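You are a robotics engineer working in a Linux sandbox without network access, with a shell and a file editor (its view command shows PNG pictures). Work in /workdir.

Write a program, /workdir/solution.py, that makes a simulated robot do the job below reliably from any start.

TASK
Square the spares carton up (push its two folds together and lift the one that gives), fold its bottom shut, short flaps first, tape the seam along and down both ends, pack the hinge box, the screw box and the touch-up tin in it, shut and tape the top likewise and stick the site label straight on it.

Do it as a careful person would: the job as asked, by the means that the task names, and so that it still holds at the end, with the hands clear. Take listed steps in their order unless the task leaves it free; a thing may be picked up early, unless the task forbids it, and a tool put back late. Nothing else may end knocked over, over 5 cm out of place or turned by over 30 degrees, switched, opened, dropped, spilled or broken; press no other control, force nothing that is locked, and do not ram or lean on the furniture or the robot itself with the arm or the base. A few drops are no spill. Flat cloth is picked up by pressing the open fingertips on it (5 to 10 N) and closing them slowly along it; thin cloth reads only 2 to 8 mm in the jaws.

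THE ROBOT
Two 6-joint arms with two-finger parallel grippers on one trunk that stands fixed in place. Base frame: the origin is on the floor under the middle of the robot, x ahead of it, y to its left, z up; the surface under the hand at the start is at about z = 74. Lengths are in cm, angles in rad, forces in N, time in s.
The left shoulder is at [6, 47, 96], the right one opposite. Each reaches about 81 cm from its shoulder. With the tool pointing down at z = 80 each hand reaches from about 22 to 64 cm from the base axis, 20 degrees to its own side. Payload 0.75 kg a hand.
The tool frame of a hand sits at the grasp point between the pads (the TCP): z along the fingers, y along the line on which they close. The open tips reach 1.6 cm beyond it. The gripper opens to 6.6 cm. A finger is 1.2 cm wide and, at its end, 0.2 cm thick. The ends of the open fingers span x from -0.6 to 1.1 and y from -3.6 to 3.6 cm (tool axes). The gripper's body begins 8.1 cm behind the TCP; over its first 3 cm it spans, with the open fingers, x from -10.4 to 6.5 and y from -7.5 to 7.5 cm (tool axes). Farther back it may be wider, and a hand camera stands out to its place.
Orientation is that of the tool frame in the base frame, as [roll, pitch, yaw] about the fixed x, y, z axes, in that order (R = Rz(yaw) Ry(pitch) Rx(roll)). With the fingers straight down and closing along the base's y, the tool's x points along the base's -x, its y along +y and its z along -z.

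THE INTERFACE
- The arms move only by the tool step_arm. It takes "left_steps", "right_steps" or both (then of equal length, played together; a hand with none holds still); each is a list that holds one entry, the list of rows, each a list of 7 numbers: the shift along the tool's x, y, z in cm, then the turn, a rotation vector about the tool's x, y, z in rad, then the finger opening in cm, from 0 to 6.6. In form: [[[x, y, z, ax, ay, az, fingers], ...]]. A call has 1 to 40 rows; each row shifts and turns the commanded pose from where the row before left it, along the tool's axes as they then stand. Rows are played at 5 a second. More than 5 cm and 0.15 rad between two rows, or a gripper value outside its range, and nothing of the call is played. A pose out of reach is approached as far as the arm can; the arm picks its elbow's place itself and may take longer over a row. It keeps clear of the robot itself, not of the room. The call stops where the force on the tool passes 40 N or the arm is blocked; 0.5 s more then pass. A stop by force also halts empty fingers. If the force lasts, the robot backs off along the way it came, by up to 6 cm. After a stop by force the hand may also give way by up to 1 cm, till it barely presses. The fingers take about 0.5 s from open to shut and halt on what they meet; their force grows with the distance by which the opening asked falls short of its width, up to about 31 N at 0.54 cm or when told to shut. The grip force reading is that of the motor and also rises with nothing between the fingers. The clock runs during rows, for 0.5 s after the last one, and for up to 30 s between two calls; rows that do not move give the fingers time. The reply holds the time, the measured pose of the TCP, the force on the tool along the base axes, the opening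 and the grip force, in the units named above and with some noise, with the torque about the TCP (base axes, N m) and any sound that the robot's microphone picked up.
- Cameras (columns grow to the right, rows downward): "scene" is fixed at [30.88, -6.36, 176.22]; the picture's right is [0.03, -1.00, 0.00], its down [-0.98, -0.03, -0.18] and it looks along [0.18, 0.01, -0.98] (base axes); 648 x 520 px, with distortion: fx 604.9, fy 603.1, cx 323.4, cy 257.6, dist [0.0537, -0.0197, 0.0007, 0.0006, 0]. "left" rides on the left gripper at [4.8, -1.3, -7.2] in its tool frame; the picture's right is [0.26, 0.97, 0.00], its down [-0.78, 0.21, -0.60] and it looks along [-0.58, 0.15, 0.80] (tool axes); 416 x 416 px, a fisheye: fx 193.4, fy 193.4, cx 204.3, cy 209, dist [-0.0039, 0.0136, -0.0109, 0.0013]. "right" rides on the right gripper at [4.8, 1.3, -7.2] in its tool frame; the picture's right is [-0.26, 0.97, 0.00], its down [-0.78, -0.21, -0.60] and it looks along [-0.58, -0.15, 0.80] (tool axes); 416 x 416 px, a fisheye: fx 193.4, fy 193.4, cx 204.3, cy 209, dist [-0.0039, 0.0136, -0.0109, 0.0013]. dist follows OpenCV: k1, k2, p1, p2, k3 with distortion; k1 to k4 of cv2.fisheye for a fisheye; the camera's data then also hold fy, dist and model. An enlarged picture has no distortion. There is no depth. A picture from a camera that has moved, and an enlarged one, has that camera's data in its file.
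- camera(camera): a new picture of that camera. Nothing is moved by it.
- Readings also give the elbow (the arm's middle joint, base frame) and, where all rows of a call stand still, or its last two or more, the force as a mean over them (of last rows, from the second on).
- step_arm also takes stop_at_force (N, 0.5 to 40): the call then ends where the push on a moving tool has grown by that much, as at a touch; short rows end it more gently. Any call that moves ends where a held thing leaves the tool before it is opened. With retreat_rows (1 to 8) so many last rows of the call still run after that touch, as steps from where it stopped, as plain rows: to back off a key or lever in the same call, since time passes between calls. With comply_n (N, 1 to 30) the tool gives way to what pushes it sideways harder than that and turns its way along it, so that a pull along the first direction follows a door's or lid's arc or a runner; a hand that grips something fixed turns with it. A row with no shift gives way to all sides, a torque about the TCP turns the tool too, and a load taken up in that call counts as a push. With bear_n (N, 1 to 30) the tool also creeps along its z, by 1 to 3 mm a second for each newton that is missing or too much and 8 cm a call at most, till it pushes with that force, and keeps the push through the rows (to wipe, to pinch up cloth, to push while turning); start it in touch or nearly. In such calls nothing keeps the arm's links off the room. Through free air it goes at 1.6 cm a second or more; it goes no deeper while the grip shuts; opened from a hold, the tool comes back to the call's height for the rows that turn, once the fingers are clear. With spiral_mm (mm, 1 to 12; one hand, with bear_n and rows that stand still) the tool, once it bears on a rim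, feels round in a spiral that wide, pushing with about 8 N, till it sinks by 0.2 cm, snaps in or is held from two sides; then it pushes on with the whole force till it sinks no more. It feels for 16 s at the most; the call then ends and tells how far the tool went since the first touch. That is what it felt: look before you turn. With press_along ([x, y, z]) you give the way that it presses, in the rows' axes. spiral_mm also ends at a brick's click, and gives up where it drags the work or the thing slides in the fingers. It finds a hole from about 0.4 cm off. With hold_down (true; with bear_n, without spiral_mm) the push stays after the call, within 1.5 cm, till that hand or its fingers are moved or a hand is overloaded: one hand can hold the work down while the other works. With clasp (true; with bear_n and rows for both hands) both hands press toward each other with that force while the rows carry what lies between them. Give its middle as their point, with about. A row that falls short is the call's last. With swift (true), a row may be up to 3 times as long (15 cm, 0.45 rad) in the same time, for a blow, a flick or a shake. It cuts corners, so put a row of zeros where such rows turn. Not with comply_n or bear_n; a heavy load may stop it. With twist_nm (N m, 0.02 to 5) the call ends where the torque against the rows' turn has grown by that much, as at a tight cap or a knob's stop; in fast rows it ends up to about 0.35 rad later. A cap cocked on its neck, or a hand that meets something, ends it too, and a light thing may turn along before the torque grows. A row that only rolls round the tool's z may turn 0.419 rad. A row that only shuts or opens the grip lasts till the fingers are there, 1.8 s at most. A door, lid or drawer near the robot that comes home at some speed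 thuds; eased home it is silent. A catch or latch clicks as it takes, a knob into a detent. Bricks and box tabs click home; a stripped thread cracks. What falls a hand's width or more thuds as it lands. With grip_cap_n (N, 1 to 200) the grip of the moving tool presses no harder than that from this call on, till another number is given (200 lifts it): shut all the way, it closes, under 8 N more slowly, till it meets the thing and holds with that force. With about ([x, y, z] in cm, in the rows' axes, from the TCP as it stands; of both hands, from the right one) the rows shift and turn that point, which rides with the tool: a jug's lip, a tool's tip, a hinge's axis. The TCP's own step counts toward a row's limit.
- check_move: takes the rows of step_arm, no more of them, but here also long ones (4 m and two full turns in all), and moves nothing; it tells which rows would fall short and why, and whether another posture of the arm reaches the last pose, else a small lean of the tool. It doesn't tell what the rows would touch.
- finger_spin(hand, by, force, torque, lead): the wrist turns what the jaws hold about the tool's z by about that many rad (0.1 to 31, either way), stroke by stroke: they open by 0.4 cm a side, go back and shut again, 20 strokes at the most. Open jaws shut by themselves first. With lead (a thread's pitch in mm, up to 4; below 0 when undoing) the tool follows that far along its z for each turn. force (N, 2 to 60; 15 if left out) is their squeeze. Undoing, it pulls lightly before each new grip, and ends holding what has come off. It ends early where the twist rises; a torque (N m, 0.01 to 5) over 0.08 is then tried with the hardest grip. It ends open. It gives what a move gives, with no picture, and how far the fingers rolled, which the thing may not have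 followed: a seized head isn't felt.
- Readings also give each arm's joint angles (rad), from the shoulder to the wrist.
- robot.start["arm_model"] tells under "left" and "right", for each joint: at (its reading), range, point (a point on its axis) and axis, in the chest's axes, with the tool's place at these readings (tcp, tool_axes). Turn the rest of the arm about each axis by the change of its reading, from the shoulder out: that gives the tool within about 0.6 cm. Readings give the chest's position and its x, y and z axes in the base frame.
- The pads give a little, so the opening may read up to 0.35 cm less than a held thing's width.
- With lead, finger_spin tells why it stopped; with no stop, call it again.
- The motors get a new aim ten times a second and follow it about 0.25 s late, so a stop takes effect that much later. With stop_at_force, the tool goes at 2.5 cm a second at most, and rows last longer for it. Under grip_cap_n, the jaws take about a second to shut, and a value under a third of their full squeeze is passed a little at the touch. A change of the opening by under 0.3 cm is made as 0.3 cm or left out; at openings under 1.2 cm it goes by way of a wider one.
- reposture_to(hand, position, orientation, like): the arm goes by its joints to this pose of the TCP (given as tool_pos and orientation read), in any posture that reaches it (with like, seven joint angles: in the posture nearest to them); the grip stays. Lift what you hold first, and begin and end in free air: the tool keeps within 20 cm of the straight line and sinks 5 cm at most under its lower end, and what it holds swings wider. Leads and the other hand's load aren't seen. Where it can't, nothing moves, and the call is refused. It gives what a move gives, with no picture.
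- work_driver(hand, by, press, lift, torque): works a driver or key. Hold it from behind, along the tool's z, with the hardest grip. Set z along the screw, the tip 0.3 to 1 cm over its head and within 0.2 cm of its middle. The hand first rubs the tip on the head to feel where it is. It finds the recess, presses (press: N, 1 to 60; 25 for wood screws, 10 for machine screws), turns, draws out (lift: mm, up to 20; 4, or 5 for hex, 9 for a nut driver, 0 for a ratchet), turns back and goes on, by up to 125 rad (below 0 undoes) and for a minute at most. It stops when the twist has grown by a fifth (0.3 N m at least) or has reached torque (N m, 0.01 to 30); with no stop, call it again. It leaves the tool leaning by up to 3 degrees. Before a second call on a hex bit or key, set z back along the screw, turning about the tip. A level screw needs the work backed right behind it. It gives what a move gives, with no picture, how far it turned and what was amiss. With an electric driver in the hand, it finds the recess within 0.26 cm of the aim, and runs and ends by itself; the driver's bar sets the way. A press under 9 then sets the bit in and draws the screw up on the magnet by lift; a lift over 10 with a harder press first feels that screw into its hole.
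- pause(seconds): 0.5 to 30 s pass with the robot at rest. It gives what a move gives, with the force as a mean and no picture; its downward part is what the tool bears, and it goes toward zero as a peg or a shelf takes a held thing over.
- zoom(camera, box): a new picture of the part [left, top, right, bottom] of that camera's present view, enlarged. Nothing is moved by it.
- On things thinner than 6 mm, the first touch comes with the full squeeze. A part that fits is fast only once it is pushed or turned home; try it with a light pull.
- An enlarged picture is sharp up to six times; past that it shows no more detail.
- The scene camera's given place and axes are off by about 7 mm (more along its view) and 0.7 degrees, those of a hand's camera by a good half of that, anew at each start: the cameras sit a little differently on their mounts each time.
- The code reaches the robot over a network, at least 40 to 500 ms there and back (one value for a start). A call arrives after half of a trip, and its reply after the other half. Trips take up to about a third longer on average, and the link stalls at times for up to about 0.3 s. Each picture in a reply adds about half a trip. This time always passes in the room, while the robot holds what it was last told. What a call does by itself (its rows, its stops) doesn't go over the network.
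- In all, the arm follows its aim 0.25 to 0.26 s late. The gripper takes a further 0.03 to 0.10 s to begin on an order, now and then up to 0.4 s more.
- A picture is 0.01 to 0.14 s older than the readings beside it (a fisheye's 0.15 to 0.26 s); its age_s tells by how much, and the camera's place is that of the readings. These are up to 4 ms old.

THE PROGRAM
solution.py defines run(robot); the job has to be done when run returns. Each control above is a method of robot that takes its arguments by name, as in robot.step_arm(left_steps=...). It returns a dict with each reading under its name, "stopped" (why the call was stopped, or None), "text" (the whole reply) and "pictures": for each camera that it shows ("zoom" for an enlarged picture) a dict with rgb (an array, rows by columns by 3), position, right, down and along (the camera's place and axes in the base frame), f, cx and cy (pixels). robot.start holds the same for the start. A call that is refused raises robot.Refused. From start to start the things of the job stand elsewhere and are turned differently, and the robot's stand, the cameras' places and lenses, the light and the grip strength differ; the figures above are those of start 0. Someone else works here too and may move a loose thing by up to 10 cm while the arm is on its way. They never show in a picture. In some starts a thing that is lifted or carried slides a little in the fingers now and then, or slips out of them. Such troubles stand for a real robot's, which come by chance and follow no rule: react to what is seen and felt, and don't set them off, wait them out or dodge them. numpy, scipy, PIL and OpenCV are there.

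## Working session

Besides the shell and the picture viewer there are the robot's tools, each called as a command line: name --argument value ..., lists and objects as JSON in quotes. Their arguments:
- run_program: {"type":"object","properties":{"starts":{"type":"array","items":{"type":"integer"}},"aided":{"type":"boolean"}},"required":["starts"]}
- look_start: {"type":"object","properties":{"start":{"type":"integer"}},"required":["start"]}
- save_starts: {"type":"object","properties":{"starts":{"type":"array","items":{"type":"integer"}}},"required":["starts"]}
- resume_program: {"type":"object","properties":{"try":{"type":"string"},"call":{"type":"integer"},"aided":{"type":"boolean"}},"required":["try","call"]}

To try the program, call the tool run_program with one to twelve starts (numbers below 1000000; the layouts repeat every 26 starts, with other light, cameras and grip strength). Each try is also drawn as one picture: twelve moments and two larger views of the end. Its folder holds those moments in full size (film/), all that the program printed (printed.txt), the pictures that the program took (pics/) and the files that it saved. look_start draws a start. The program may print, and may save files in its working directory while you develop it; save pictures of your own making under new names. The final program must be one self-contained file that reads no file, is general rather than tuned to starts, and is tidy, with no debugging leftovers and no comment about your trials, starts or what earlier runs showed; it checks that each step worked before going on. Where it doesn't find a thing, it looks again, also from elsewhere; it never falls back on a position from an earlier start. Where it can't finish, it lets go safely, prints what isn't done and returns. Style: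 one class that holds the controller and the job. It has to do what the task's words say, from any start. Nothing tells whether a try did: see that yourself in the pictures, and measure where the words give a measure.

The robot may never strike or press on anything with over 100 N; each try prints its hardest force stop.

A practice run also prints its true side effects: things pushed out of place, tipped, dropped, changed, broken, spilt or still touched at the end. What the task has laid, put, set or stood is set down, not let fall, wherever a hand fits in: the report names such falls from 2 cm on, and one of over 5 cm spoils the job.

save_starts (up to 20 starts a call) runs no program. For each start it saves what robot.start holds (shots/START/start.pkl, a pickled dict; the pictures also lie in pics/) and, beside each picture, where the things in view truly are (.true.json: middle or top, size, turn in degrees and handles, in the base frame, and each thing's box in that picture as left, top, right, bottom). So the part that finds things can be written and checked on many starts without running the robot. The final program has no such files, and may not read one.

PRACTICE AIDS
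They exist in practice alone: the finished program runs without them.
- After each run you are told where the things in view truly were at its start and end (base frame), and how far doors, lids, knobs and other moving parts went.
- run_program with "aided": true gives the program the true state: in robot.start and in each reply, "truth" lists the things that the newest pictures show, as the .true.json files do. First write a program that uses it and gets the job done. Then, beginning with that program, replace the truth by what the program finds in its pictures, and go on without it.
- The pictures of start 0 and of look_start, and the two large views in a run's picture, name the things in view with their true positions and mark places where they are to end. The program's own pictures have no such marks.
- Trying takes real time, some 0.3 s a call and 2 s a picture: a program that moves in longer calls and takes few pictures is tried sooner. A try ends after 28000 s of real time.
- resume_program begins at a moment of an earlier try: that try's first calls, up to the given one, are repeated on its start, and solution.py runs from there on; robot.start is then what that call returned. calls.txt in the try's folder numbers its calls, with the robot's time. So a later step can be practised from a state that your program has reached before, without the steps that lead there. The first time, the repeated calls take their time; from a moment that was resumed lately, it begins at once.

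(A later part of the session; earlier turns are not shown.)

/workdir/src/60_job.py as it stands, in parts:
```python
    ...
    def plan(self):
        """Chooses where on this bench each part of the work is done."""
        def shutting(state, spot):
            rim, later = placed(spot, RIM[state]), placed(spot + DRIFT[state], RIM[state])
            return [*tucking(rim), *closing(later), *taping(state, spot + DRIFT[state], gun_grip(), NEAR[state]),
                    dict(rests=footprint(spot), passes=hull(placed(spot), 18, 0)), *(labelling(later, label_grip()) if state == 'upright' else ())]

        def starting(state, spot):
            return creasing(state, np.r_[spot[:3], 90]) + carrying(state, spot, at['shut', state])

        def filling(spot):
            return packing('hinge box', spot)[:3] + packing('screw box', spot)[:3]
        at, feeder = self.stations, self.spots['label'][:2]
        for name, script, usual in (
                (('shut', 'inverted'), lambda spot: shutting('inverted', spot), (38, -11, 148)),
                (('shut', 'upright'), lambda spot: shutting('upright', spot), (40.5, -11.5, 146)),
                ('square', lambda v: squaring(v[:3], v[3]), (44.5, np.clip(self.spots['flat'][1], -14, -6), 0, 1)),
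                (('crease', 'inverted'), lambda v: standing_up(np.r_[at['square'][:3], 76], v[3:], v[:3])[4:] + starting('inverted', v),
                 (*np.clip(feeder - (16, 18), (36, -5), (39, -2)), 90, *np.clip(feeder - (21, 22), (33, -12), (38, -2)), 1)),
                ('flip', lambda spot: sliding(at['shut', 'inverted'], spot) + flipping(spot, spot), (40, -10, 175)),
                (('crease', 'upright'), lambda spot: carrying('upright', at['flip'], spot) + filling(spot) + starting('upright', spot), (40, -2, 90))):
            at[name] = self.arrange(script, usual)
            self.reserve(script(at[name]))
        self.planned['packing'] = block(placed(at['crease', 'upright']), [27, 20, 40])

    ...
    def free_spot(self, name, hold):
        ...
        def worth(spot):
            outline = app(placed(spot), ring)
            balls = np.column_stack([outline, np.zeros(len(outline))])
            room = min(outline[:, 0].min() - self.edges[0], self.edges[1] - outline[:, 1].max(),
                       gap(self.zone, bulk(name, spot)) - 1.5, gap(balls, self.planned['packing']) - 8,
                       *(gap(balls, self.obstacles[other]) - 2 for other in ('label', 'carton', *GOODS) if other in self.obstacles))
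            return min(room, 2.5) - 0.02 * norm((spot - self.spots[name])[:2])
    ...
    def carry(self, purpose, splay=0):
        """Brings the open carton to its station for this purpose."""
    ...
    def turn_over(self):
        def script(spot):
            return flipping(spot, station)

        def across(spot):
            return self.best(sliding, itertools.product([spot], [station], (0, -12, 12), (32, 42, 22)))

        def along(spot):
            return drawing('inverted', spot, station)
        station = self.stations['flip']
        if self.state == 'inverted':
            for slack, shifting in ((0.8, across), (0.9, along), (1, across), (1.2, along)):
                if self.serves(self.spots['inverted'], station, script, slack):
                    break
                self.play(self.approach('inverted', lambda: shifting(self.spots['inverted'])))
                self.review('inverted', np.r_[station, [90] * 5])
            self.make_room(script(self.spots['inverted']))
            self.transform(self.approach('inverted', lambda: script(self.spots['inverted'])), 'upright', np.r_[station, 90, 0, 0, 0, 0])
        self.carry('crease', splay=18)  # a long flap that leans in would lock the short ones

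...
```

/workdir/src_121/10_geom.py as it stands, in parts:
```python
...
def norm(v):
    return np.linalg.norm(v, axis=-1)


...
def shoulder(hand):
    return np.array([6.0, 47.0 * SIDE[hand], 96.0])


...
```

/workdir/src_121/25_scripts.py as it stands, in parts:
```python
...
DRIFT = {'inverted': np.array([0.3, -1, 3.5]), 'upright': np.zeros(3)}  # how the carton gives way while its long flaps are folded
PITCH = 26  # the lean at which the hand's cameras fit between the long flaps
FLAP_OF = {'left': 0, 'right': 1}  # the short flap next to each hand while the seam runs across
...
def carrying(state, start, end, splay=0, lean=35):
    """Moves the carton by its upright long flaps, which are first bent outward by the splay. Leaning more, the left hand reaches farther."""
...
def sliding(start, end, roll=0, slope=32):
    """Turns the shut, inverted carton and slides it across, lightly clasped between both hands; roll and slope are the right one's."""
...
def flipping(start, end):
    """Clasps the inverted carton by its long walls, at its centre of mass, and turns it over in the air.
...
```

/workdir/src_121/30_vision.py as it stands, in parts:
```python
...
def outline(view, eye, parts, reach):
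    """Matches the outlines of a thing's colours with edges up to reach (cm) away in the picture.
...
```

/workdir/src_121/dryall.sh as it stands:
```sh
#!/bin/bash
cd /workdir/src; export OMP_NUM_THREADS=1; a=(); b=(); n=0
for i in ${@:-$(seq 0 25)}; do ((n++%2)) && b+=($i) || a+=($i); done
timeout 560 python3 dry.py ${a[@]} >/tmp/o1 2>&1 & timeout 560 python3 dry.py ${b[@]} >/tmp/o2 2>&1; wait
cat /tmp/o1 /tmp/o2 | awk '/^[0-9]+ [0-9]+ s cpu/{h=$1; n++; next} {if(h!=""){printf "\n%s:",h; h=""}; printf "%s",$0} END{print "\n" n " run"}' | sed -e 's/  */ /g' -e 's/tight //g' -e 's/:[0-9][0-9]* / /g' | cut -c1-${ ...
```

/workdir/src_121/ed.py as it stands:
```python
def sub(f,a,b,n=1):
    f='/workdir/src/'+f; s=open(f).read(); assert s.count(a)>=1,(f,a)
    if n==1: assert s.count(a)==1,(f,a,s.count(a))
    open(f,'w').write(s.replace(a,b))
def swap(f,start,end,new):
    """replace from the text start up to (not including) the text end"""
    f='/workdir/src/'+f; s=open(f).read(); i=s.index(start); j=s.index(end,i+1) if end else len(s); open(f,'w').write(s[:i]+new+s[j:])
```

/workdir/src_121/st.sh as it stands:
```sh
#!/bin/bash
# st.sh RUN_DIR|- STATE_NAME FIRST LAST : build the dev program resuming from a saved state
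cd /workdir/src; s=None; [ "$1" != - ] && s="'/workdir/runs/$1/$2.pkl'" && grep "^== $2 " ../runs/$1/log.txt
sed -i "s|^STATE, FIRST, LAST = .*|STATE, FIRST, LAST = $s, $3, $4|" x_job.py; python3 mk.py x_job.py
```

```bash
cd /workdir/src; cat > /tmp/e.py <<'EOF'
from ed import *
f='60_job.py'
sub(f, """self.edges[1] - outline[:, 1].max(),
""", """self.edges[1] - outline[:, 1].max(), 58 - norm((spot - shoulder('left'))[:2]),
""")
sub(f, """        def filling(spot):""", """        def turning(spot):
            return sliding(at['shut', 'inverted'], spot) + flipping(spot, spot) + carrying('upright', spot, spot, SPLAY)[:5]

        def filling(spot):""")
sub(f, "('flip', lambda spot: sliding(at['shut', 'inverted'], spot) + flipping(spot, spot), (40, -10, 175))", "('flip', turning, (40, -10, 175))")
sub(f, "self.carry('crease', splay=18)  # a long flap that leans in would lock the short ones", "self.carry('crease', SPLAY)")
sub('25_scripts.py', "PITCH = 26", "SPLAY = 18  # how far the long top flaps are bent outward; one that leans in would lock the short ones\nPITCH = 26")
EOF
PYTHONPATH=. python3 /tmp/e.py; ./st.sh - - 0 99; W=420 ./dryall.sh 47 73 126 $(seq 0 25); for i in $(seq 0 25); do grep -o "'flip': array([^)]*)" /tmp/dry/$i/log.txt | sed 's/.*(\[//; s/\])//; s/\.[0-9]*//g; s/ //g' | tr '\n' ' '; done
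```

```text
73: lever l2label#9=-1.8 l3label#9=-1.8 r2gun#9=-1.2 r3gun#9=-2.2 r4gun#9=-0.1 r5gun#9=-0.6 r6gun#9=-0.7 transform l0label#9=-1.6 l1label#15=-3.1 l4label#15=-3.1 stand_up c5plate=-0.7 c5label=-0.8 carry c5plate=-0.8 c5label=-0.4 carry c5label=-0.5 peel_label l4plate#10=-0.8 TROUBLE the work is out of reach [('stick_label', 2164), ('peel_label', 2142), ('approach', 1632)]
29 run
40,-10,175 39,-8,173 40,-9,178 40,-10,175 40,-10,175 36,-10,178 40,-10,175 39,-11,175 39,-10,180 36,-6,178 39,-11,175 40,-10,175 41,-10,175 41,-10,175 39,-11,175 40,-10,175 39,-10,175 40,-10,175 40,-10,175 36,-10,179 40,-10,175 39,-10,175 37,-7,175 37,-11,176 41,-10,175 40,-10,175 
```

run_program --starts '[27717,38690,74051,56971,3594,50109,27048,69637,23604,43989,30288,19915]' --aided true

```text
start 27717: the program ran to its end; ended at 1442 s after 577 calls; force stops 0; side effects: none; picture: runs/126_start27717/film.png
truly, at the start (base frame, cm): hinge box middle [38.5, 15.8, 75.8], turned 174.0 degrees; spares carton inside top [40.5, -1.5, 82.8], turned -90.0 degrees; screw box middle [28.6, 33.2, 75.9], turned 3.0 degrees; touch-up tin middle [29.2, 24.1, 76.0], turned 175.0 degrees; site label middle [55.5, 23.0, 81.5], turned -90.0 degrees; spares carton left bottom flap middle [36.0, 2.0, 74.9], turned to 0.0 degrees (shut 90.0, open 0.0); spares carton front bottom flap middle [35.6, -1.5, 74.2], turned to 0.0 degrees (shut 90.0, open 0.0); spares carton left wall middle [45.0, 2.0, 74.9], turned to 2.0 degrees (shut 90.0, open 0.0); spares carton back bottom flap middle [35.6, -18.5, 75.2], turned to 0.0 degrees (shut 90.0, open 0.0); spares carton back wall middle [45.0, -18.5, 75.2], turned to 178.0 degrees (shut 90.0, open 0.0); spares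 carton left top flap middle [54.0, 2.0, 74.9], turned to 0.0 degrees (shut 90.0, open 0.0); spares carton right bottom flap middle [36.0, -22.0, 74.5], turned to -0.0 degrees (shut 90.0, open 0.0); spares carton front top flap middle [54.4, -1.5, 74.2], turned to 0.0 degrees (shut 90.0, open 0.0); spares carton right wall middle [45.0, -22.0, 74.5], turned to 2.0 degrees (shut 90.0, open 0.0); label feeder middle [58.1, 23.0, 77.7], turned -90.0 degrees; spares carton back top flap middle [54.4, -18.5, 75.2], turned to 0.0 degrees (shut 90.0, open 0.0)
truly, at the end (base frame, cm): spares carton middle [36.4, -18.5, 79.2], turned 146.0 degrees; site label middle [43.6, -7.8, 84.5], turned -126.0 degrees; red tape gun middle [46.4, -43.1, 76.9], turned 10.0 degrees
truly, parts that move: spares carton left bottom flap turns from 90 (shut) to 0 (open) degrees: 0 at the start, -18 to 139.9 on the way, 89.7 at the end; spares carton front bottom flap turns from 90 (shut) to 0 (open) degrees: 0 at the start, -2.8 to 90.3 on the way, 90 at the end; spares carton left wall turns from 90 (shut) to 0 (open) degrees: 2 at the start, 2 to 135 on the way, 88 at the end; spares carton back bottom flap turns from 90 (shut) to 0 (open) degrees: 0 at the start, -0.5 to 90.3 on the way, 90 at the end; spares carton back wall turns from 90 (shut) to 0 (open) degrees: 178 at the start, 45 to 178 on the way, 92 at the end; spares carton left top flap turns from 90 (shut) to 0 (open) degrees: 0 at the start, 0 to 129.7 on the way, 90 at the end; spares carton right bottom flap turns from 90 (shut) to 0 (open) degrees: -0 at the start, -17.4 to 136.5 on the way, 89.7 at the end; spares carton front top flap turns from 90 (shut) to 0 (open) degrees: 0 at the start, -1.7 to 90.3 on the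 way, 90.1 at the end
The carton is packed, taped and labelled.

start 38690: the program ran to its end; ended at 1143 s after 538 calls; force stops 0; side effects: none; picture: runs/126_start38690/film.png
truly, at the start (base frame, cm): spares carton middle [35.9, -10.1, 74.2], turned -82.0 degrees; hinge box middle [44.5, 35.7, 75.8], turned 156.0 degrees; spares carton inside top [31.5, -10.7, 82.8], turned -82.0 degrees; screw box middle [32.9, 20.2, 75.9], turned -94.0 degrees; touch-up tin middle [55.7, 9.8, 76.0], turned 86.0 degrees; site label middle [53.5, 21.7, 81.5], turned -96.0 degrees; spares carton left wall middle [35.5, -6.6, 74.9], turned to 2.0 degrees (shut 90.0, open 0.0); spares carton left bottom flap middle [26.6, -7.8, 74.9], turned to 0.0 degrees (shut 90.0, open 0.0); spares carton front bottom flap middle [26.6, -11.4, 74.2], turned to 0.0 degrees (shut 90.0, open 0.0); spares carton back wall middle [38.2, -27.0, 75.2], turned to 178.0 degrees (shut 90.0, open 0.0); spares carton back bottom flap middle [28.9, -28.2, 75.2], turned to 0.0 degrees (shut 90.0, open 0.0); spares carton left top flap middle [44.4, -5.5, 74.9], turned to 0.0 degrees (shut 90.0, open 0.0); spares carton front top flap middle [45.2, -8.9, 74.2], turned to 0.0 degrees (shut 90.0, open 0.0); spares carton back top flap middle [47.5, -25.7, 75.2], turned to 0.0 degrees (shut 90.0, open 0.0); label feeder middle [56.1, 21.4, 77.7], turned -96.0 degrees; red tape gun middle [45.8, -47.9, 76.9], turned 27.0 degrees
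truly, at the end (base frame, cm): spares carton middle [35.5, -19.5, 79.2], turned 144.0 degrees; site label middle [43.1, -8.8, 84.5], turned -125.0 degrees; spares carton front top flap middle [38.0, -16.0, 84.3], turned to 90.1 degrees (shut 90.0, open 0.0); red tape gun middle [47.6, -46.7, 76.9], turned 27.0 degrees; spares carton left top flap middle [46.6, -17.1, 83.9], turned to 90.0 degrees (shut 90.0, open 0.0); spares carton left wall middle [50.2, -19.6, 79.2], turned to 88.0 degrees (shut 90.0, open 0.0); spares carton right top flap middle [34.1, -7.6, 83.9], turned to 90.0 degrees (shut 90.0, open 0.0); spares carton back top flap middle [42.7, -8.7, 84.3], turned to 90.3 degrees (shut 90.0, open 0.0)
truly, parts that move: spares carton left wall turns from 90 (shut) to 0 (open) degrees: 2 at the start, 2 to 135 on the way, 88 at the end; spares carton left bottom flap turns from 90 (shut) to 0 (open) degrees: 0 at the start, -16.8 to 137.7 on the way, 89.7 at the end; spares carton front bottom flap turns from 90 (shut) to 0 (open) degrees: 0 at the start, -2.5 to 90.3 on the way, 90 at the end; spares carton back wall turns from 90 (shut) to 0 (open) degrees: 178 at the start, 45 to 178 on the way, 92 at the end; spares carton back bottom flap turns from 90 (shut) to 0 (open) degrees: 0 at the start, -0.5 to 90.3 on the way, 90 at the end; spares carton left top flap turns from 90 (shut) to 0 (open) degrees: 0 at the start, -0.5 to 129.8 on the way, 90 at the end; spares carton front top flap turns from 90 (shut) to 0 (open) degrees: 0 at the start, -2.5 to 90.3 on the way, 90.1 at the end; spares carton back top flap turns from 90 (shut) to 0 (open) degrees: 0 at the start, -1.8 to 90.3 on the way, 90.3 at the end
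The carton is packed, taped and labelled.

start 74051: the program ran to its end; ended at 1156 s after 519 calls; force stops 0; side effects: none; picture: runs/126_start74051/film.png
truly, at the start (base frame, cm): hinge box middle [42.3, 26.4, 75.8], turned -65.0 degrees; spares carton inside top [37.9, -5.7, 82.8], turned -102.0 degrees; screw box middle [38.9, 41.5, 75.9], turned 171.0 degrees; touch-up tin middle [30.3, 20.3, 76.0], turned 22.0 degrees; site label middle [56.5, 17.7, 81.5], turned -104.0 degrees; spares carton left bottom flap middle [34.2, -1.3, 74.9], turned to 0.0 degrees (shut 90.0, open 0.0); spares carton front bottom flap middle [33.1, -4.7, 74.2], turned to 0.0 degrees (shut 90.0, open 0.0); spares carton left wall middle [43.0, -3.2, 74.9], turned to 2.0 degrees (shut 90.0, open 0.0); label feeder middle [59.1, 17.0, 77.7], turned -104.0 degrees; spares carton back bottom flap middle [29.6, -21.3, 75.2], turned to 0.0 degrees (shut 90.0, open 0.0); spares carton back wall middle [38.7, -23.2, 75.2], turned to 178.0 degrees (shut 90.0, open 0.0); spares carton left top flap middle [51.8, -5.0, 74.9], turned to 0.0 degrees (shut 90.0, open 0.0); spares carton front top flap middle [51.4, -8.5, 74.2], turned to 0.0 degrees (shut 90.0, open 0.0); spares carton back top flap middle [47.9, -25.2, 75.2], turned to 0.0 degrees (shut 90.0, open 0.0)
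truly, at the end (base frame, cm): spares carton middle [33.2, -19.2, 79.2], turned 140.0 degrees; site label middle [41.5, -9.5, 84.5], turned -130.0 degrees; spares carton front top flap middle [36.0, -15.9, 84.3], turned to 90.1 degrees (shut 90.0, open 0.0); spares carton left top flap middle [44.5, -17.5, 83.9], turned to 90.0 degrees (shut 90.0, open 0.0); red tape gun middle [46.8, -47.3, 76.9], turned -12.0 degrees; spares carton left wall middle [47.9, -20.2, 79.2], turned to 88.0 degrees (shut 90.0, open 0.0); spares carton back top flap middle [41.1, -8.8, 84.3], turned to 90.3 degrees (shut 90.0, open 0.0); spares carton right top flap middle [32.6, -7.2, 83.9], turned to 90.0 degrees (shut 90.0, open 0.0)
truly, parts that move: spares carton left bottom flap turns from 90 (shut) to 0 (open) degrees: 0 at the start, -17.8 to 139 on the way, 89.7 at the end; spares carton front bottom flap turns from 90 (shut) to 0 (open) degrees: 0 at the start, -3.1 to 90.3 on the way, 90 at the end; spares carton left wall turns from 90 (shut) to 0 (open) degrees: 2 at the start, 2 to 135 on the way, 88 at the end; spares carton back bottom flap turns from 90 (shut) to 0 (open) degrees: 0 at the start, -0.5 to 90.3 on the way, 90 at the end; spares carton back wall turns from 90 (shut) to 0 (open) degrees: 178 at the start, 45 to 178 on the way, 92 at the end; spares carton left top flap turns from 90 (shut) to 0 (open) degrees: 0 at the start, 0 to 129.9 on the way, 90 at the end; spares carton front top flap turns from 90 (shut) to 0 (open) degrees: 0 at the start, -2.5 to 90.3 on the way, 90.1 at the end; spares carton back top flap turns from 90 (shut) to 0 (open) degrees: 0 at the start, -1.3 to 90.3 on the way, 90.3 at the end
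The carton is packed, taped and labelled.

start 56971: the program ran to its end; ended at 1195 s after 563 calls; force stops 1, the hardest at 40 N; side effects: none; picture: runs/126_start56971/film.png
truly, at the start (base frame, cm): spares carton middle [37.1, -19.2, 74.2], turned -88.0 degrees; hinge box middle [44.0, 6.6, 75.8], turned -87.0 degrees; spares carton inside top [32.7, -19.3, 82.8], turned -88.0 degrees; screw box middle [33.9, 4.1, 75.9], turned -132.0 degrees; touch-up tin middle [36.5, 21.0, 76.0], turned 161.0 degrees; site label middle [52.0, 13.2, 81.5], turned -87.0 degrees; spares carton back top flap middle [47.1, -35.8, 75.2], turned to 0.0 degrees (shut 90.0, open 0.0); spares carton back wall middle [37.7, -36.1, 75.2], turned to 178.0 degrees (shut 90.0, open 0.0); spares carton front top flap middle [46.5, -18.9, 74.2], turned to 0.0 degrees (shut 90.0, open 0.0); spares carton left top flap middle [46.0, -15.4, 74.9], turned to 0.0 degrees (shut 90.0, open 0.0); spares carton left wall middle [37.0, -15.7, 74.9], turned to 2.0 degrees (shut 90.0, open 0.0); label feeder middle [54.6, 13.3, 77.7], turned -87.0 degrees; spares carton back bottom flap middle [28.3, -36.5, 75.2], turned to 0.0 degrees (shut 90.0, open 0.0); spares carton front bottom flap middle [27.7, -19.5, 74.2], turned to 0.0 degrees (shut 90.0, open 0.0); spares carton left bottom flap middle [28.0, -16.0, 74.9], turned to 0.0 degrees (shut 90.0, open 0.0); red tape gun middle [52.1, -57.2, 76.9], turned 18.0 degrees
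truly, at the end (base frame, cm): spares carton middle [32.6, -21.1, 79.2], turned 140.0 degrees; site label middle [41.0, -11.3, 84.5], turned -130.0 degrees; spares carton front top flap middle [35.4, -17.8, 84.3], turned to 90.1 degrees (shut 90.0, open 0.0); spares carton left top flap middle [43.9, -19.4, 83.9], turned to 90.0 degrees (shut 90.0, open 0.0); spares carton left wall middle [47.3, -22.1, 79.2], turned to 87.9 degrees (shut 90.0, open 0.0); spares carton back top flap middle [40.5, -10.7, 84.3], turned to 90.3 degrees (shut 90.0, open 0.0); spares carton right top flap middle [32.0, -9.1, 83.9], turned to 90.0 degrees (shut 90.0, open 0.0); red tape gun middle [51.9, -56.6, 76.9], turned 18.0 degrees
truly, parts that move: spares carton back top flap turns from 90 (shut) to 0 (open) degrees: 0 at the start, -2.2 to 90.3 on the way, 90.3 at the end; spares carton back wall turns from 90 (shut) to 0 (open) degrees: 178 at the start, 45 to 178 on the way, 92.1 at the end; spares carton front top flap turns from 90 (shut) to 0 (open) degrees: 0 at the start, -2.2 to 90.3 on the way, 90.1 at the end; spares carton left top flap turns from 90 (shut) to 0 (open) degrees: 0 at the start, 0 to 129.7 on the way, 90 at the end; spares carton left wall turns from 90 (shut) to 0 (open) degrees: 2 at the start, 2 to 135 on the way, 87.9 at the end; spares carton back bottom flap turns from 90 (shut) to 0 (open) degrees: 0 at the start, -0.3 to 90.3 on the way, 90 at the end; spares carton front bottom flap turns from 90 (shut) to 0 (open) degrees: 0 at the start, -1.6 to 90.3 on the way, 90 at the end; spares carton left bottom flap turns from 90 (shut) to 0 (open) degrees: 0 at the start, -16.6 to 138.7 on the way, 89.7 at the end
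The carton is packed, taped and labelled.

start 3594: the program ran to its end; ended at 1158 s after 530 calls; force stops 0; side effects: none; picture: runs/126_start3594/film.png
truly, at the start (base frame, cm): spares carton middle [39.3, -18.7, 74.2], turned -63.0 degrees; hinge box middle [47.2, 8.5, 75.8], turned 71.0 degrees; spares carton inside top [35.3, -20.7, 82.8], turned -63.0 degrees; screw box middle [38.0, 4.7, 75.9], turned 178.0 degrees; touch-up tin middle [33.2, 17.1, 76.0], turned 60.0 degrees; site label middle [60.2, 9.5, 81.5], turned -90.0 degrees; spares carton left wall middle [37.7, -15.6, 74.9], turned to 2.0 degrees (shut 90.0, open 0.0); spares carton left bottom flap middle [29.7, -19.7, 74.9], turned to 0.0 degrees (shut 90.0, open 0.0); spares carton front bottom flap middle [30.9, -23.0, 74.2], turned to 0.0 degrees (shut 90.0, open 0.0); spares carton back wall middle [47.0, -33.9, 75.2], turned to 178.0 degrees (shut 90.0, open 0.0); spares carton left top flap middle [45.7, -11.5, 74.9], turned to 0.0 degrees (shut 90.0, open 0.0); spares carton front top flap middle [47.6, -14.5, 74.2], turned to 0.0 degrees (shut 90.0, open 0.0); spares carton back bottom flap middle [38.6, -38.1, 75.2], turned to 0.0 degrees (shut 90.0, open 0.0); spares carton back top flap middle [55.3, -29.6, 75.2], turned to 0.0 degrees (shut 90.0, open 0.0); spares carton right wall middle [48.6, -37.0, 74.5], turned to 2.0 degrees (shut 90.0, open 0.0); spares carton right bottom flap middle [40.5, -41.1, 74.5], turned to -0.0 degrees (shut 90.0, open 0.0)
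truly, at the end (base frame, cm): spares carton middle [35.5, -19.1, 79.2], turned 146.0 degrees; site label middle [42.5, -8.7, 84.5], turned -125.0 degrees; red tape gun middle [42.9, -59.9, 76.9], turned 6.0 degrees
truly, parts that move: spares carton left wall turns from 90 (shut) to 0 (open) degrees: 2 at the start, 2 to 135 on the way, 88.7 at the end; spares carton left bottom flap turns from 90 (shut) to 0 (open) degrees: 0 at the start, -17.3 to 138.8 on the way, 89.8 at the end; spares carton front bottom flap turns from 90 (shut) to 0 (open) degrees: 0 at the start, -1.6 to 90.3 on the way, 90 at the end; spares carton back wall turns from 90 (shut) to 0 (open) degrees: 178 at the start, 45 to 178 on the way, 91.3 at the end; spares carton left top flap turns from 90 (shut) to 0 (open) degrees: 0 at the start, 0 to 129.8 on the way, 90 at the end; spares carton front top flap turns from 90 (shut) to 0 (open) degrees: 0 at the start, -2 to 90.3 on the way, 90.1 at the end; spares carton back bottom flap turns from 90 (shut) to 0 (open) degrees: 0 at the start, -0.2 to 90.3 on the way, 90 at the end; spares carton back top flap turns from 90 (shut) to 0 (open) degrees: 0 at the start, -1.3 to 90.3 on the way, 90.3 at the end
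The carton is packed, taped and labelled.

start 50109: the program ran to its end; ended at 1175 s after 530 calls; force stops 0; side effects: none; picture: runs/126_start50109/film.png
truly, at the start (base frame, cm): spares carton middle [47.9, -14.1, 74.2], turned -99.0 degrees; hinge box middle [43.2, 15.8, 75.8], turned 116.0 degrees; spares carton inside top [43.5, -13.4, 82.8], turned -99.0 degrees; screw box middle [29.9, 6.6, 75.9], turned -31.0 degrees; touch-up tin middle [31.5, 23.5, 76.0], turned -74.0 degrees; site label middle [55.5, 13.0, 81.5], turned -90.0 degrees; spares carton front bottom flap middle [38.7, -12.6, 74.2], turned to 0.0 degrees (shut 90.0, open 0.0); spares carton left bottom flap middle [39.6, -9.2, 74.9], turned to 0.0 degrees (shut 90.0, open 0.0); spares carton back bottom flap middle [35.9, -29.3, 75.2], turned to 0.0 degrees (shut 90.0, open 0.0); spares carton left wall middle [48.5, -10.6, 74.9], turned to 2.0 degrees (shut 90.0, open 0.0); spares carton back wall middle [45.2, -30.8, 75.2], turned to 178.0 degrees (shut 90.0, open 0.0); spares carton front top flap middle [57.2, -15.6, 74.2], turned to 0.0 degrees (shut 90.0, open 0.0); spares carton left top flap middle [57.4, -12.0, 74.9], turned to 0.0 degrees (shut 90.0, open 0.0); spares carton back top flap middle [54.5, -32.3, 75.2], turned to 0.0 degrees (shut 90.0, open 0.0); label feeder middle [58.1, 13.0, 77.7], turned -90.0 degrees; red tape gun middle [45.9, -53.3, 76.9], turned 5.0 degrees
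truly, at the end (base frame, cm): spares carton middle [36.9, -18.7, 79.2], turned 146.0 degrees; site label middle [44.3, -8.3, 84.5], turned -125.0 degrees; spares carton front top flap middle [39.3, -15.1, 84.3], turned to 90.1 degrees (shut 90.0, open 0.0); red tape gun middle [46.0, -53.0, 76.9], turned 5.0 degrees; spares carton left top flap middle [48.2, -15.8, 83.9], turned to 90.0 degrees (shut 90.0, open 0.0); spares carton right top flap middle [35.1, -7.0, 83.9], turned to 90.0 degrees (shut 90.0, open 0.0); spares carton left wall middle [51.8, -18.1, 79.2], turned to 89.0 degrees (shut 90.0, open 0.0); spares carton back top flap middle [43.9, -7.7, 84.3], turned to 90.3 degrees (shut 90.0, open 0.0)
truly, parts that move: spares carton front bottom flap turns from 90 (shut) to 0 (open) degrees: 0 at the start, -2.8 to 90.3 on the way, 90 at the end; spares carton left bottom flap turns from 90 (shut) to 0 (open) degrees: 0 at the start, -16.8 to 137.7 on the way, 89.7 at the end; spares carton back bottom flap turns from 90 (shut) to 0 (open) degrees: 0 at the start, -0.2 to 90.3 on the way, 90 at the end; spares carton left wall turns from 90 (shut) to 0 (open) degrees: 2 at the start, 2 to 135 on the way, 89 at the end; spares carton back wall turns from 90 (shut) to 0 (open) degrees: 178 at the start, 45 to 178 on the way, 91 at the end; spares carton front top flap turns from 90 (shut) to 0 (open) degrees: 0 at the start, -2.9 to 90.3 on the way, 90.1 at the end; spares carton left top flap turns from 90 (shut) to 0 (open) degrees: 0 at the start, 0 to 129.9 on the way, 90 at the end; spares carton back top flap turns from 90 (shut) to 0 (open) degrees: 0 at the start, -0.7 to 90.3 on the way, 90.3 at the end
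The carton is packed, taped and labelled.

start 27048: the program ran to its end; ended at 1292 s after 509 calls; force stops 0; side effects: none; picture: runs/126_start27048/film.png
truly, at the start (base frame, cm): spares carton middle [44.9, -9.4, 74.2], turned -71.0 degrees; hinge box middle [46.7, 29.8, 75.8], turned -106.0 degrees; spares carton inside top [40.7, -10.9, 82.8], turned -71.0 degrees; screw box middle [32.3, 16.5, 75.9], turned 173.0 degrees; touch-up tin middle [29.8, 31.0, 76.0], turned -164.0 degrees; site label middle [53.5, 14.7, 81.5], turned -91.0 degrees; spares carton left bottom flap middle [35.2, -9.1, 74.9], turned to 0.0 degrees (shut 90.0, open 0.0); label feeder middle [56.1, 14.6, 77.7], turned -91.0 degrees; spares carton front bottom flap middle [36.0, -12.5, 74.2], turned to 0.0 degrees (shut 90.0, open 0.0); spares carton left wall middle [43.7, -6.1, 74.9], turned to 2.0 degrees (shut 90.0, open 0.0); spares carton left top flap middle [52.2, -3.1, 74.9], turned to 0.0 degrees (shut 90.0, open 0.0); spares carton back bottom flap middle [41.7, -28.5, 75.2], turned to 0.0 degrees (shut 90.0, open 0.0); spares carton front top flap middle [53.7, -6.2, 74.2], turned to 0.0 degrees (shut 90.0, open 0.0); spares carton back wall middle [50.5, -25.4, 75.2], turned to 178.0 degrees (shut 90.0, open 0.0)
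truly, at the end (base frame, cm): spares carton middle [37.2, -18.8, 79.2], turned 147.0 degrees; site label middle [44.2, -8.1, 84.5], turned -123.0 degrees; red tape gun middle [45.6, -48.9, 76.9], turned 6.0 degrees; spares carton front top flap middle [39.6, -15.2, 84.3], turned to 90.1 degrees (shut 90.0, open 0.0); spares carton left top flap middle [48.2, -15.7, 83.9], turned to 90.0 degrees (shut 90.0, open 0.0); spares carton right top flap middle [35.1, -7.0, 83.9], turned to 90.0 degrees (shut 90.0, open 0.0); spares carton left wall middle [51.9, -17.9, 79.2], turned to 87.8 degrees (shut 90.0, open 0.0); spares carton back top flap middle [43.8, -7.5, 84.3], turned to 90.3 degrees (shut 90.0, open 0.0)
truly, parts that move: spares carton left bottom flap turns from 90 (shut) to 0 (open) degrees: 0 at the start, -17.7 to 138.2 on the way, 89.7 at the end; spares carton front bottom flap turns from 90 (shut) to 0 (open) degrees: 0 at the start, -1.4 to 90.3 on the way, 90 at the end; spares carton left wall turns from 90 (shut) to 0 (open) degrees: 2 at the start, 2 to 135 on the way, 87.8 at the end; spares carton left top flap turns from 90 (shut) to 0 (open) degrees: 0 at the start, 0 to 129.8 on the way, 90 at the end; spares carton back bottom flap turns from 90 (shut) to 0 (open) degrees: 0 at the start, -0.6 to 90.3 on the way, 90 at the end; spares carton front top flap turns from 90 (shut) to 0 (open) degrees: 0 at the start, -2 to 90.3 on the way, 90.1 at the end; spares carton back wall turns from 90 (shut) to 0 (open) degrees: 178 at the start, 45 to 178 on the way, 92.2 at the end; spares carton back top flap turns from 90 (shut) to 0 (open) degrees: 0 at the start, -1.4 to 90.3 on the way, 90.3 at the end
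The carton is packed, taped and labelled.

start 69637: the program ran to its end; ended at 1300 s after 533 calls; force stops 0; side effects: site carton back top is still touched; site carton front top is still touched; picture: runs/126_start69637/film.png
truly, at the start (base frame, cm): spares carton middle [43.4, -3.6, 74.2], turned -106.0 degrees; hinge box middle [36.6, 25.3, 75.8], turned -12.0 degrees; spares carton inside top [39.2, -2.4, 82.8], turned -106.0 degrees; screw box middle [42.5, 33.8, 75.9], turned 91.0 degrees; touch-up tin middle [32.5, 34.3, 76.0], turned -15.0 degrees; site label middle [50.5, 23.0, 81.5], turned -90.0 degrees; label feeder middle [53.1, 23.0, 77.7], turned -90.0 degrees; spares carton front bottom flap middle [34.4, -1.0, 74.2], turned to 0.0 degrees (shut 90.0, open 0.0); spares carton left bottom flap middle [35.8, 2.3, 74.9], turned to 0.0 degrees (shut 90.0, open 0.0); spares carton back bottom flap middle [29.8, -17.3, 75.2], turned to 0.0 degrees (shut 90.0, open 0.0); spares carton left wall middle [44.4, -0.2, 74.9], turned to 2.0 degrees (shut 90.0, open 0.0); spares carton back wall middle [38.8, -19.9, 75.2], turned to 178.0 degrees (shut 90.0, open 0.0); spares carton left top flap middle [53.1, -2.7, 74.9], turned to 0.0 degrees (shut 90.0, open 0.0); spares carton front top flap middle [52.5, -6.1, 74.2], turned to 0.0 degrees (shut 90.0, open 0.0); spares carton back top flap middle [47.8, -22.5, 75.2], turned to 0.0 degrees (shut 90.0, open 0.0)
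truly, at the end (base frame, cm): spares carton middle [34.8, -18.7, 79.2], turned 142.0 degrees; site label middle [50.5, 23.0, 81.5], turned -90.0 degrees; spares carton right top flap middle [33.9, -6.7, 83.9], turned to 90.0 degrees (shut 90.0, open 0.0); spares carton back top flap middle [42.5, -8.1, 84.3], turned to 90.3 degrees (shut 90.0, open 0.0); spares carton front top flap middle [37.5, -15.3, 84.3], turned to 90.3 degrees (shut 90.0, open 0.0); spares carton right wall middle [30.4, -4.1, 79.2], turned to 87.9 degrees (shut 90.0, open 0.0); spares carton back wall middle [45.1, -4.7, 79.2], turned to 92.1 degrees (shut 90.0, open 0.0); spares carton left top flap middle [46.1, -16.7, 83.9], turned to 90.0 degrees (shut 90.0, open 0.0); spares carton left wall middle [49.5, -19.3, 79.2], turned to 87.9 degrees (shut 90.0, open 0.0); red tape gun middle [49.0, -44.4, 76.9], turned -136.0 degrees; label feeder middle [53.1, 23.0, 77.7], turned -90.0 degrees; carton leaflet middle [74.9, -10.0, 87.3], turned -90.0 degrees
truly, parts that move: spares carton front bottom flap turns from 90 (shut) to 0 (open) degrees: 0 at the start, -2.3 to 90.3 on the way, 90 at the end; spares carton left bottom flap turns from 90 (shut) to 0 (open) degrees: 0 at the start, -15.4 to 137.4 on the way, 89.7 at the end; spares carton back bottom flap turns from 90 (shut) to 0 (open) degrees: 0 at the start, -0.4 to 90.3 on the way, 90 at the end; spares carton left wall turns from 90 (shut) to 0 (open) degrees: 2 at the start, 2 to 135 on the way, 87.9 at the end; spares carton back wall turns from 90 (shut) to 0 (open) degrees: 178 at the start, 45 to 178 on the way, 92.1 at the end; spares carton left top flap turns from 90 (shut) to 0 (open) degrees: 0 at the start, 0 to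 129.8 on the way, 90 at the end; spares carton front top flap turns from 90 (shut) to 0 (open) degrees: 0 at the start, -2.2 to 90.3 on the way, 90.3 at the end; spares carton back top flap turns from 90 (shut) to 0 (open) degrees: 0 at the start, -1.6 to 90.3 on the way, 90.3 at the end

start 23604: the program ran to its end; ended at 1227 s after 533 calls; force stops 0; side effects: none; picture: runs/126_start23604/film.png
truly, at the start (base frame, cm): spares carton middle [40.8, -4.0, 74.2], turned -86.0 degrees; hinge box middle [43.0, 20.3, 75.8], turned 78.0 degrees; spares carton inside top [36.3, -4.3, 82.8], turned -86.0 degrees; screw box middle [31.1, 21.6, 75.9], turned -116.0 degrees; touch-up tin middle [36.1, 37.7, 76.0], turned 120.0 degrees; site label middle [53.7, 27.2, 81.5], turned -103.0 degrees; spares carton left bottom flap middle [31.6, -1.1, 74.9], turned to 0.0 degrees (shut 90.0, open 0.0); spares carton left wall middle [40.6, -0.5, 74.9], turned to 2.0 degrees (shut 90.0, open 0.0); spares carton front bottom flap middle [31.4, -4.7, 74.2], turned to 0.0 degrees (shut 90.0, open 0.0); spares carton left top flap middle [49.5, 0.1, 74.9], turned to 0.0 degrees (shut 90.0, open 0.0); spares carton front top flap middle [50.2, -3.4, 74.2], turned to 0.0 degrees (shut 90.0, open 0.0); spares carton back bottom flap middle [32.6, -21.6, 75.2], turned to 0.0 degrees (shut 90.0, open 0.0); spares carton back wall middle [41.9, -21.0, 75.2], turned to 178.0 degrees (shut 90.0, open 0.0); label feeder middle [56.3, 26.7, 77.7], turned -103.0 degrees; spares carton back top flap middle [51.3, -20.4, 75.2], turned to 0.0 degrees (shut 90.0, open 0.0)
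truly, at the end (base frame, cm): spares carton middle [36.8, -18.9, 79.2], turned 147.0 degrees; site label middle [43.8, -8.3, 84.5], turned -123.0 degrees; red tape gun middle [43.9, -43.0, 76.9], turned -2.0 degrees; spares carton front top flap middle [39.1, -15.3, 84.3], turned to 90.1 degrees (shut 90.0, open 0.0); spares carton left top flap middle [47.8, -15.9, 83.9], turned to 90.0 degrees (shut 90.0, open 0.0); spares carton right top flap middle [34.8, -7.1, 83.9], turned to 90.0 degrees (shut 90.0, open 0.0); spares carton left wall middle [51.5, -18.1, 79.2], turned to 88.2 degrees (shut 90.0, open 0.0); spares carton back top flap middle [43.5, -7.7, 84.3], turned to 90.3 degrees (shut 90.0, open 0.0); label feeder middle [56.3, 26.7, 77.7], turned -103.0 degrees
truly, parts that move: spares carton left bottom flap turns from 90 (shut) to 0 (open) degrees: 0 at the start, -17.4 to 138.5 on the way, 89.7 at the end; spares carton left wall turns from 90 (shut) to 0 (open) degrees: 2 at the start, 2 to 135 on the way, 88.2 at the end; spares carton front bottom flap turns from 90 (shut) to 0 (open) degrees: 0 at the start, -2.3 to 90.3 on the way, 90 at the end; spares carton left top flap turns from 90 (shut) to 0 (open) degrees: 0 at the start, 0 to 129.7 on the way, 90 at the end; spares carton front top flap turns from 90 (shut) to 0 (open) degrees: 0 at the start, -1.5 to 90.3 on the way, 90.1 at the end; spares carton back bottom flap turns from 90 (shut) to 0 (open) degrees: 0 at the start, -0.5 to 90.3 on the way, 90 at the end; spares carton back wall turns from 90 (shut) to 0 (open) degrees: 178 at the start, 45 to 178 on the way, 91.8 at the end; spares carton back top flap turns from 90 (shut) to 0 (open) degrees: 0 at the start, -0.7 to 90.3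 on the way, 90.3 at the end
The carton is packed, taped and labelled.

start 43989: the program ran to its end; ended at 1285 s after 621 calls; force stops 0; side effects: none; picture: runs/126_start43989/film.png
truly, at the start (base frame, cm): hinge box middle [42.7, 7.1, 75.8], turned 93.0 degrees; spares carton inside top [48.6, -24.8, 82.8], turned -126.0 degrees; screw box middle [35.7, -7.7, 75.9], turned -65.0 degrees; touch-up tin middle [32.4, 5.1, 76.0], turned 14.0 degrees; site label middle [55.9, 1.4, 81.5], turned -95.0 degrees; spares carton back bottom flap middle [34.6, -35.6, 75.2], turned to 0.0 degrees (shut 90.0, open 0.0); spares carton back wall middle [42.2, -41.1, 75.2], turned to 178.0 degrees (shut 90.0, open 0.0); spares carton right bottom flap middle [32.8, -38.6, 74.5], turned to -0.0 degrees (shut 90.0, open 0.0); spares carton front bottom flap middle [44.6, -21.9, 74.2], turned to 0.0 degrees (shut 90.0, open 0.0); spares carton left bottom flap middle [47.0, -19.2, 74.9], turned to 0.0 degrees (shut 90.0, open 0.0); spares carton left wall middle [54.3, -24.5, 74.9], turned to 2.0 degrees (shut 90.0, open 0.0); spares carton back top flap middle [49.8, -46.6, 75.2], turned to 0.0 degrees (shut 90.0, open 0.0); spares carton front top flap middle [59.8, -32.9, 74.2], turned to 0.0 degrees (shut 90.0, open 0.0); spares carton left top flap middle [61.5, -29.9, 74.9], turned to 0.0 degrees (shut 90.0, open 0.0); label feeder middle [58.5, 1.2, 77.7], turned -95.0 degrees
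truly, at the end (base frame, cm): spares carton middle [34.9, -28.5, 79.2], turned 145.0 degrees; site label middle [42.4, -18.3, 84.5], turned -126.0 degrees; spares carton front top flap middle [37.4, -24.9, 84.3], turned to 90.1 degrees (shut 90.0, open 0.0); spares carton left top flap middle [46.1, -25.9, 83.9], turned to 90.0 degrees (shut 90.0, open 0.0); spares carton right top flap middle [33.4, -16.6, 83.9], turned to 90.0 degrees (shut 90.0, open 0.0); spares carton back top flap middle [42.0, -17.5, 84.3], turned to 90.3 degrees (shut 90.0, open 0.0); spares carton left wall middle [49.7, -28.2, 79.2], turned to 88.2 degrees (shut 90.0, open 0.0); spares carton right wall middle [29.8, -14.2, 79.2], turned to 88.2 degrees (shut 90.0, open 0.0); spares carton back wall middle [44.5, -14.0, 79.2], turned to 91.8 degrees (shut 90.0, open 0.0)
truly, parts that move: spares carton back bottom flap turns from 90 (shut) to 0 (open) degrees: 0 at the start, -1.4 to 90.3 on the way, 90 at the end; spares carton back wall turns from 90 (shut) to 0 (open) degrees: 178 at the start, 45 to 178 on the way, 91.8 at the end; spares carton right bottom flap turns from 90 (shut) to 0 (open) degrees: -0 at the start, -21 to 138.4 on the way, 89.7 at the end; spares carton front bottom flap turns from 90 (shut) to 0 (open) degrees: 0 at the start, -2.3 to 90.3 on the way, 90 at the end; spares carton left bottom flap turns from 90 (shut) to 0 (open) degrees: 0 at the start, -17 to 135 on the way, 89.7 at the end; spares carton left wall turns from 90 (shut) to 0 (open) degrees: 2 at the start, 2 to 135 on the way, 88.2 at the end; spares carton back top flap turns from 90 (shut) to 0 (open) degrees: 0 at the start, -0.6 to 90.3 on the way, 90.3 at the end; spares carton front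 top flap turns from 90 (shut) to 0 (open) degrees: 0 at the start, -1.9 to 90.3 on the way, 90.1 at the end
The carton is packed, taped and labelled.

start 30288: the program ran to its end; ended at 809 s after 415 calls; force stops 0; side effects: none; picture: runs/126_start30288/film.png
truly, at the start (base frame, cm): spares carton middle [45.5, -7.0, 74.2], turned -79.0 degrees; hinge box middle [51.6, 26.9, 75.8], turned 124.0 degrees; spares carton inside top [41.2, -7.8, 82.8], turned -79.0 degrees; screw box middle [42.2, 13.2, 75.9], turned -167.0 degrees; touch-up tin middle [37.6, 27.2, 76.0], turned -78.0 degrees; site label middle [64.6, 18.8, 81.5], turned -90.0 degrees; spares carton left bottom flap middle [36.0, -5.3, 74.9], turned to 0.0 degrees (shut 90.0, open 0.0); spares carton front bottom flap middle [36.3, -8.8, 74.2], turned to 0.0 degrees (shut 90.0, open 0.0); spares carton left wall middle [44.8, -3.5, 74.9], turned to 2.0 degrees (shut 90.0, open 0.0); spares carton back bottom flap middle [39.7, -25.5, 75.2], turned to 0.0 degrees (shut 90.0, open 0.0); spares carton left top flap middle [53.6, -1.7, 74.9], turned to 0.0 degrees (shut 90.0, open 0.0); spares carton back wall middle [48.9, -23.6, 75.2], turned to 178.0 degrees (shut 90.0, open 0.0); spares carton front top flap middle [54.7, -5.1, 74.2], turned to 0.0 degrees (shut 90.0, open 0.0); spares carton back top flap middle [58.1, -21.7, 75.2], turned to 0.0 degrees (shut 90.0, open 0.0); label feeder middle [67.2, 18.8, 77.7], turned -90.0 degrees
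truly, at the end (base frame, cm): spares carton middle [33.6, -12.1, 87.6], turned -3.0 degrees; hinge box middle [51.6, 26.9, 75.8], turned 124.0 degrees; spares carton inside top [34.0, -3.4, 92.1], turned -3.0 degrees; screw box middle [39.8, 37.3, 75.9], turned -89.0 degrees; touch-up tin middle [37.6, 27.2, 76.0], turned -78.0 degrees; site label middle [64.6, 18.8, 81.5], turned -90.0 degrees; spares carton left bottom flap middle [26.0, -3.0, 92.3], turned to 90.0 degrees (shut 90.0, open 0.0); spares carton left wall middle [21.7, -2.9, 87.6], turned to 90.6 degrees (shut 90.0, open 0.0); spares carton back bottom flap middle [34.0, 1.0, 92.7], turned to 90.3 degrees (shut 90.0, open 0.0); spares carton front bottom flap middle [33.8, -7.8, 92.7], turned to 89.9 degrees (shut 90.0, open 0.0); spares carton left top flap middle [21.7, -2.9, 78.7], turned to 0.5 degrees (shut 90.0, open 0.0); spares carton back wall middle [34.1, 5.3, 87.6], turned to 89.4 degrees (shut 90.0, open 0.0); spares carton right bottom flap middle [41.7, -3.8, 92.3], turned to 90.0 degrees (shut 90.0, open 0.0); spares carton back top flap middle [34.1, 5.3, 78.3], turned to -0.4 degrees (shut 90.0, open 0.0); spares carton front top flap middle [33.6, -12.0, 78.3], turned to 1.7 degrees (shut 90.0, open 0.0); spares carton right wall middle [46.0, -3.9, 87.6], turned to 90.6 degrees (shut 90.0, open 0.0)
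truly, parts that move: spares carton left bottom flap turns from 90 (shut) to 0 (open) degrees: 0 at the start, -17.1 to 138.4 on the way, 90 at the end; spares carton front bottom flap turns from 90 (shut) to 0 (open) degrees: 0 at the start, -4 to 90.3 on the way, 89.9 at the end; spares carton left wall turns from 90 (shut) to 0 (open) degrees: 2 at the start, 2 to 135 on the way, 90.6 at the end; spares carton back bottom flap turns from 90 (shut) to 0 (open) degrees: 0 at the start, -0.5 to 90.3 on the way, 90.3 at the end; spares carton left top flap turns from 90 (shut) to 0 (open) degrees: 0 at the start, 0 to 0.5 on the way, 0.5 at the end; spares carton back wall turns from 90 (shut) to 0 (open) degrees: 178 at the start, 45 to 178 on the way, 89.4 at the end; spares carton front top flap turns from 90 (shut) to 0 (open) degrees: 0 at the start, -2.9 to 4.1 on the way, 1.7 at the end; spares carton back top flap turns from 90 (shut) to 0 (open) degrees: 0 at the start, -2.3 to 4.5 on the way, -0.4 at the end

start 19915: the program ran to its end; ended at 1161 s after 532 calls; force stops 0; side effects: none; picture: runs/126_start19915/film.png
truly, at the start (base frame, cm): spares carton middle [51.8, -18.0, 74.2], turned -84.0 degrees; hinge box middle [47.4, 5.3, 75.8], turned -82.0 degrees; spares carton inside top [47.3, -18.5, 82.8], turned -84.0 degrees; screw box middle [37.8, 17.1, 75.9], turned 88.0 degrees; touch-up tin middle [39.1, 9.4, 76.0], turned 6.0 degrees; site label middle [57.4, 15.6, 81.5], turned -85.0 degrees; spares carton back bottom flap middle [44.2, -35.9, 75.2], turned to 0.0 degrees (shut 90.0, open 0.0); spares carton front bottom flap middle [42.4, -19.0, 74.2], turned to 0.0 degrees (shut 90.0, open 0.0); spares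 carton left bottom flap middle [42.5, -15.5, 74.9], turned to 0.0 degrees (shut 90.0, open 0.0); spares carton back wall middle [53.6, -34.9, 75.2], turned to 178.0 degrees (shut 90.0, open 0.0); spares carton left wall middle [51.4, -14.5, 74.9], turned to 2.0 degrees (shut 90.0, open 0.0); spares carton back top flap middle [62.9, -33.9, 75.2], turned to 0.0 degrees (shut 90.0, open 0.0); spares carton front top flap middle [61.1, -17.0, 74.2], turned to 0.0 degrees (shut 90.0, open 0.0); spares carton left top flap middle [60.3, -13.6, 74.9], turned to 0.0 degrees (shut 90.0, open 0.0); label feeder middle [60.0, 15.8, 77.7], turned -85.0 degrees; red tape gun middle [50.1, -61.6, 76.9], turned -9.0 degrees
truly, at the end (base frame, cm): spares carton middle [35.8, -19.4, 79.2], turned 146.0 degrees; site label middle [43.5, -8.8, 84.5], turned -124.0 degrees; spares carton front top flap middle [38.2, -15.8, 84.3], turned to 90.1 degrees (shut 90.0, open 0.0); spares carton left top flap middle [47.0, -16.6, 83.9], turned to 90.0 degrees (shut 90.0, open 0.0); spares carton right top flap middle [34.0, -7.6, 83.9], turned to 90.0 degrees (shut 90.0, open 0.0); spares carton left wall middle [50.6, -18.9, 79.2], turned to 88.6 degrees (shut 90.0, open 0.0); spares carton back top flap middle [42.8, -8.4, 84.3], turned to 90.3 degrees (shut 90.0, open 0.0)
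truly, parts that move: spares carton back bottom flap turns from 90 (shut) to 0 (open) degrees: 0 at the start, -0.4 to 90.3 on the way, 90 at the end; spares carton front bottom flap turns from 90 (shut) to 0 (open) degrees: 0 at the start, -2.2 to 90.3 on the way, 90 at the end; spares carton left bottom flap turns from 90 (shut) to 0 (open) degrees: 0 at the start, -17 to 139.6 on the way, 89.7 at the end; spares carton back wall turns from 90 (shut) to 0 (open) degrees: 178 at the start, 45 to 178 on the way, 91.4 at the end; spares carton left wall turns from 90 (shut) to 0 (open) degrees: 2 at the start, 2 to 135 on the way, 88.6 at the end; spares carton back top flap turns from 90 (shut) to 0 (open) degrees: 0 at the start, -0.5 to 90.3 on the way, 90.3 at the end; spares carton front top flap turns from 90 (shut) to 0 (open) degrees: 0 at the start, -2.5 to 90.3 on the way, 90.1 at the end; spares carton left top flap turns from 90 (shut) to 0 (open) degrees: 0 at the start, -1.5 to 130 on the way, 90 at the end
The carton is packed, taped and labelled.
```

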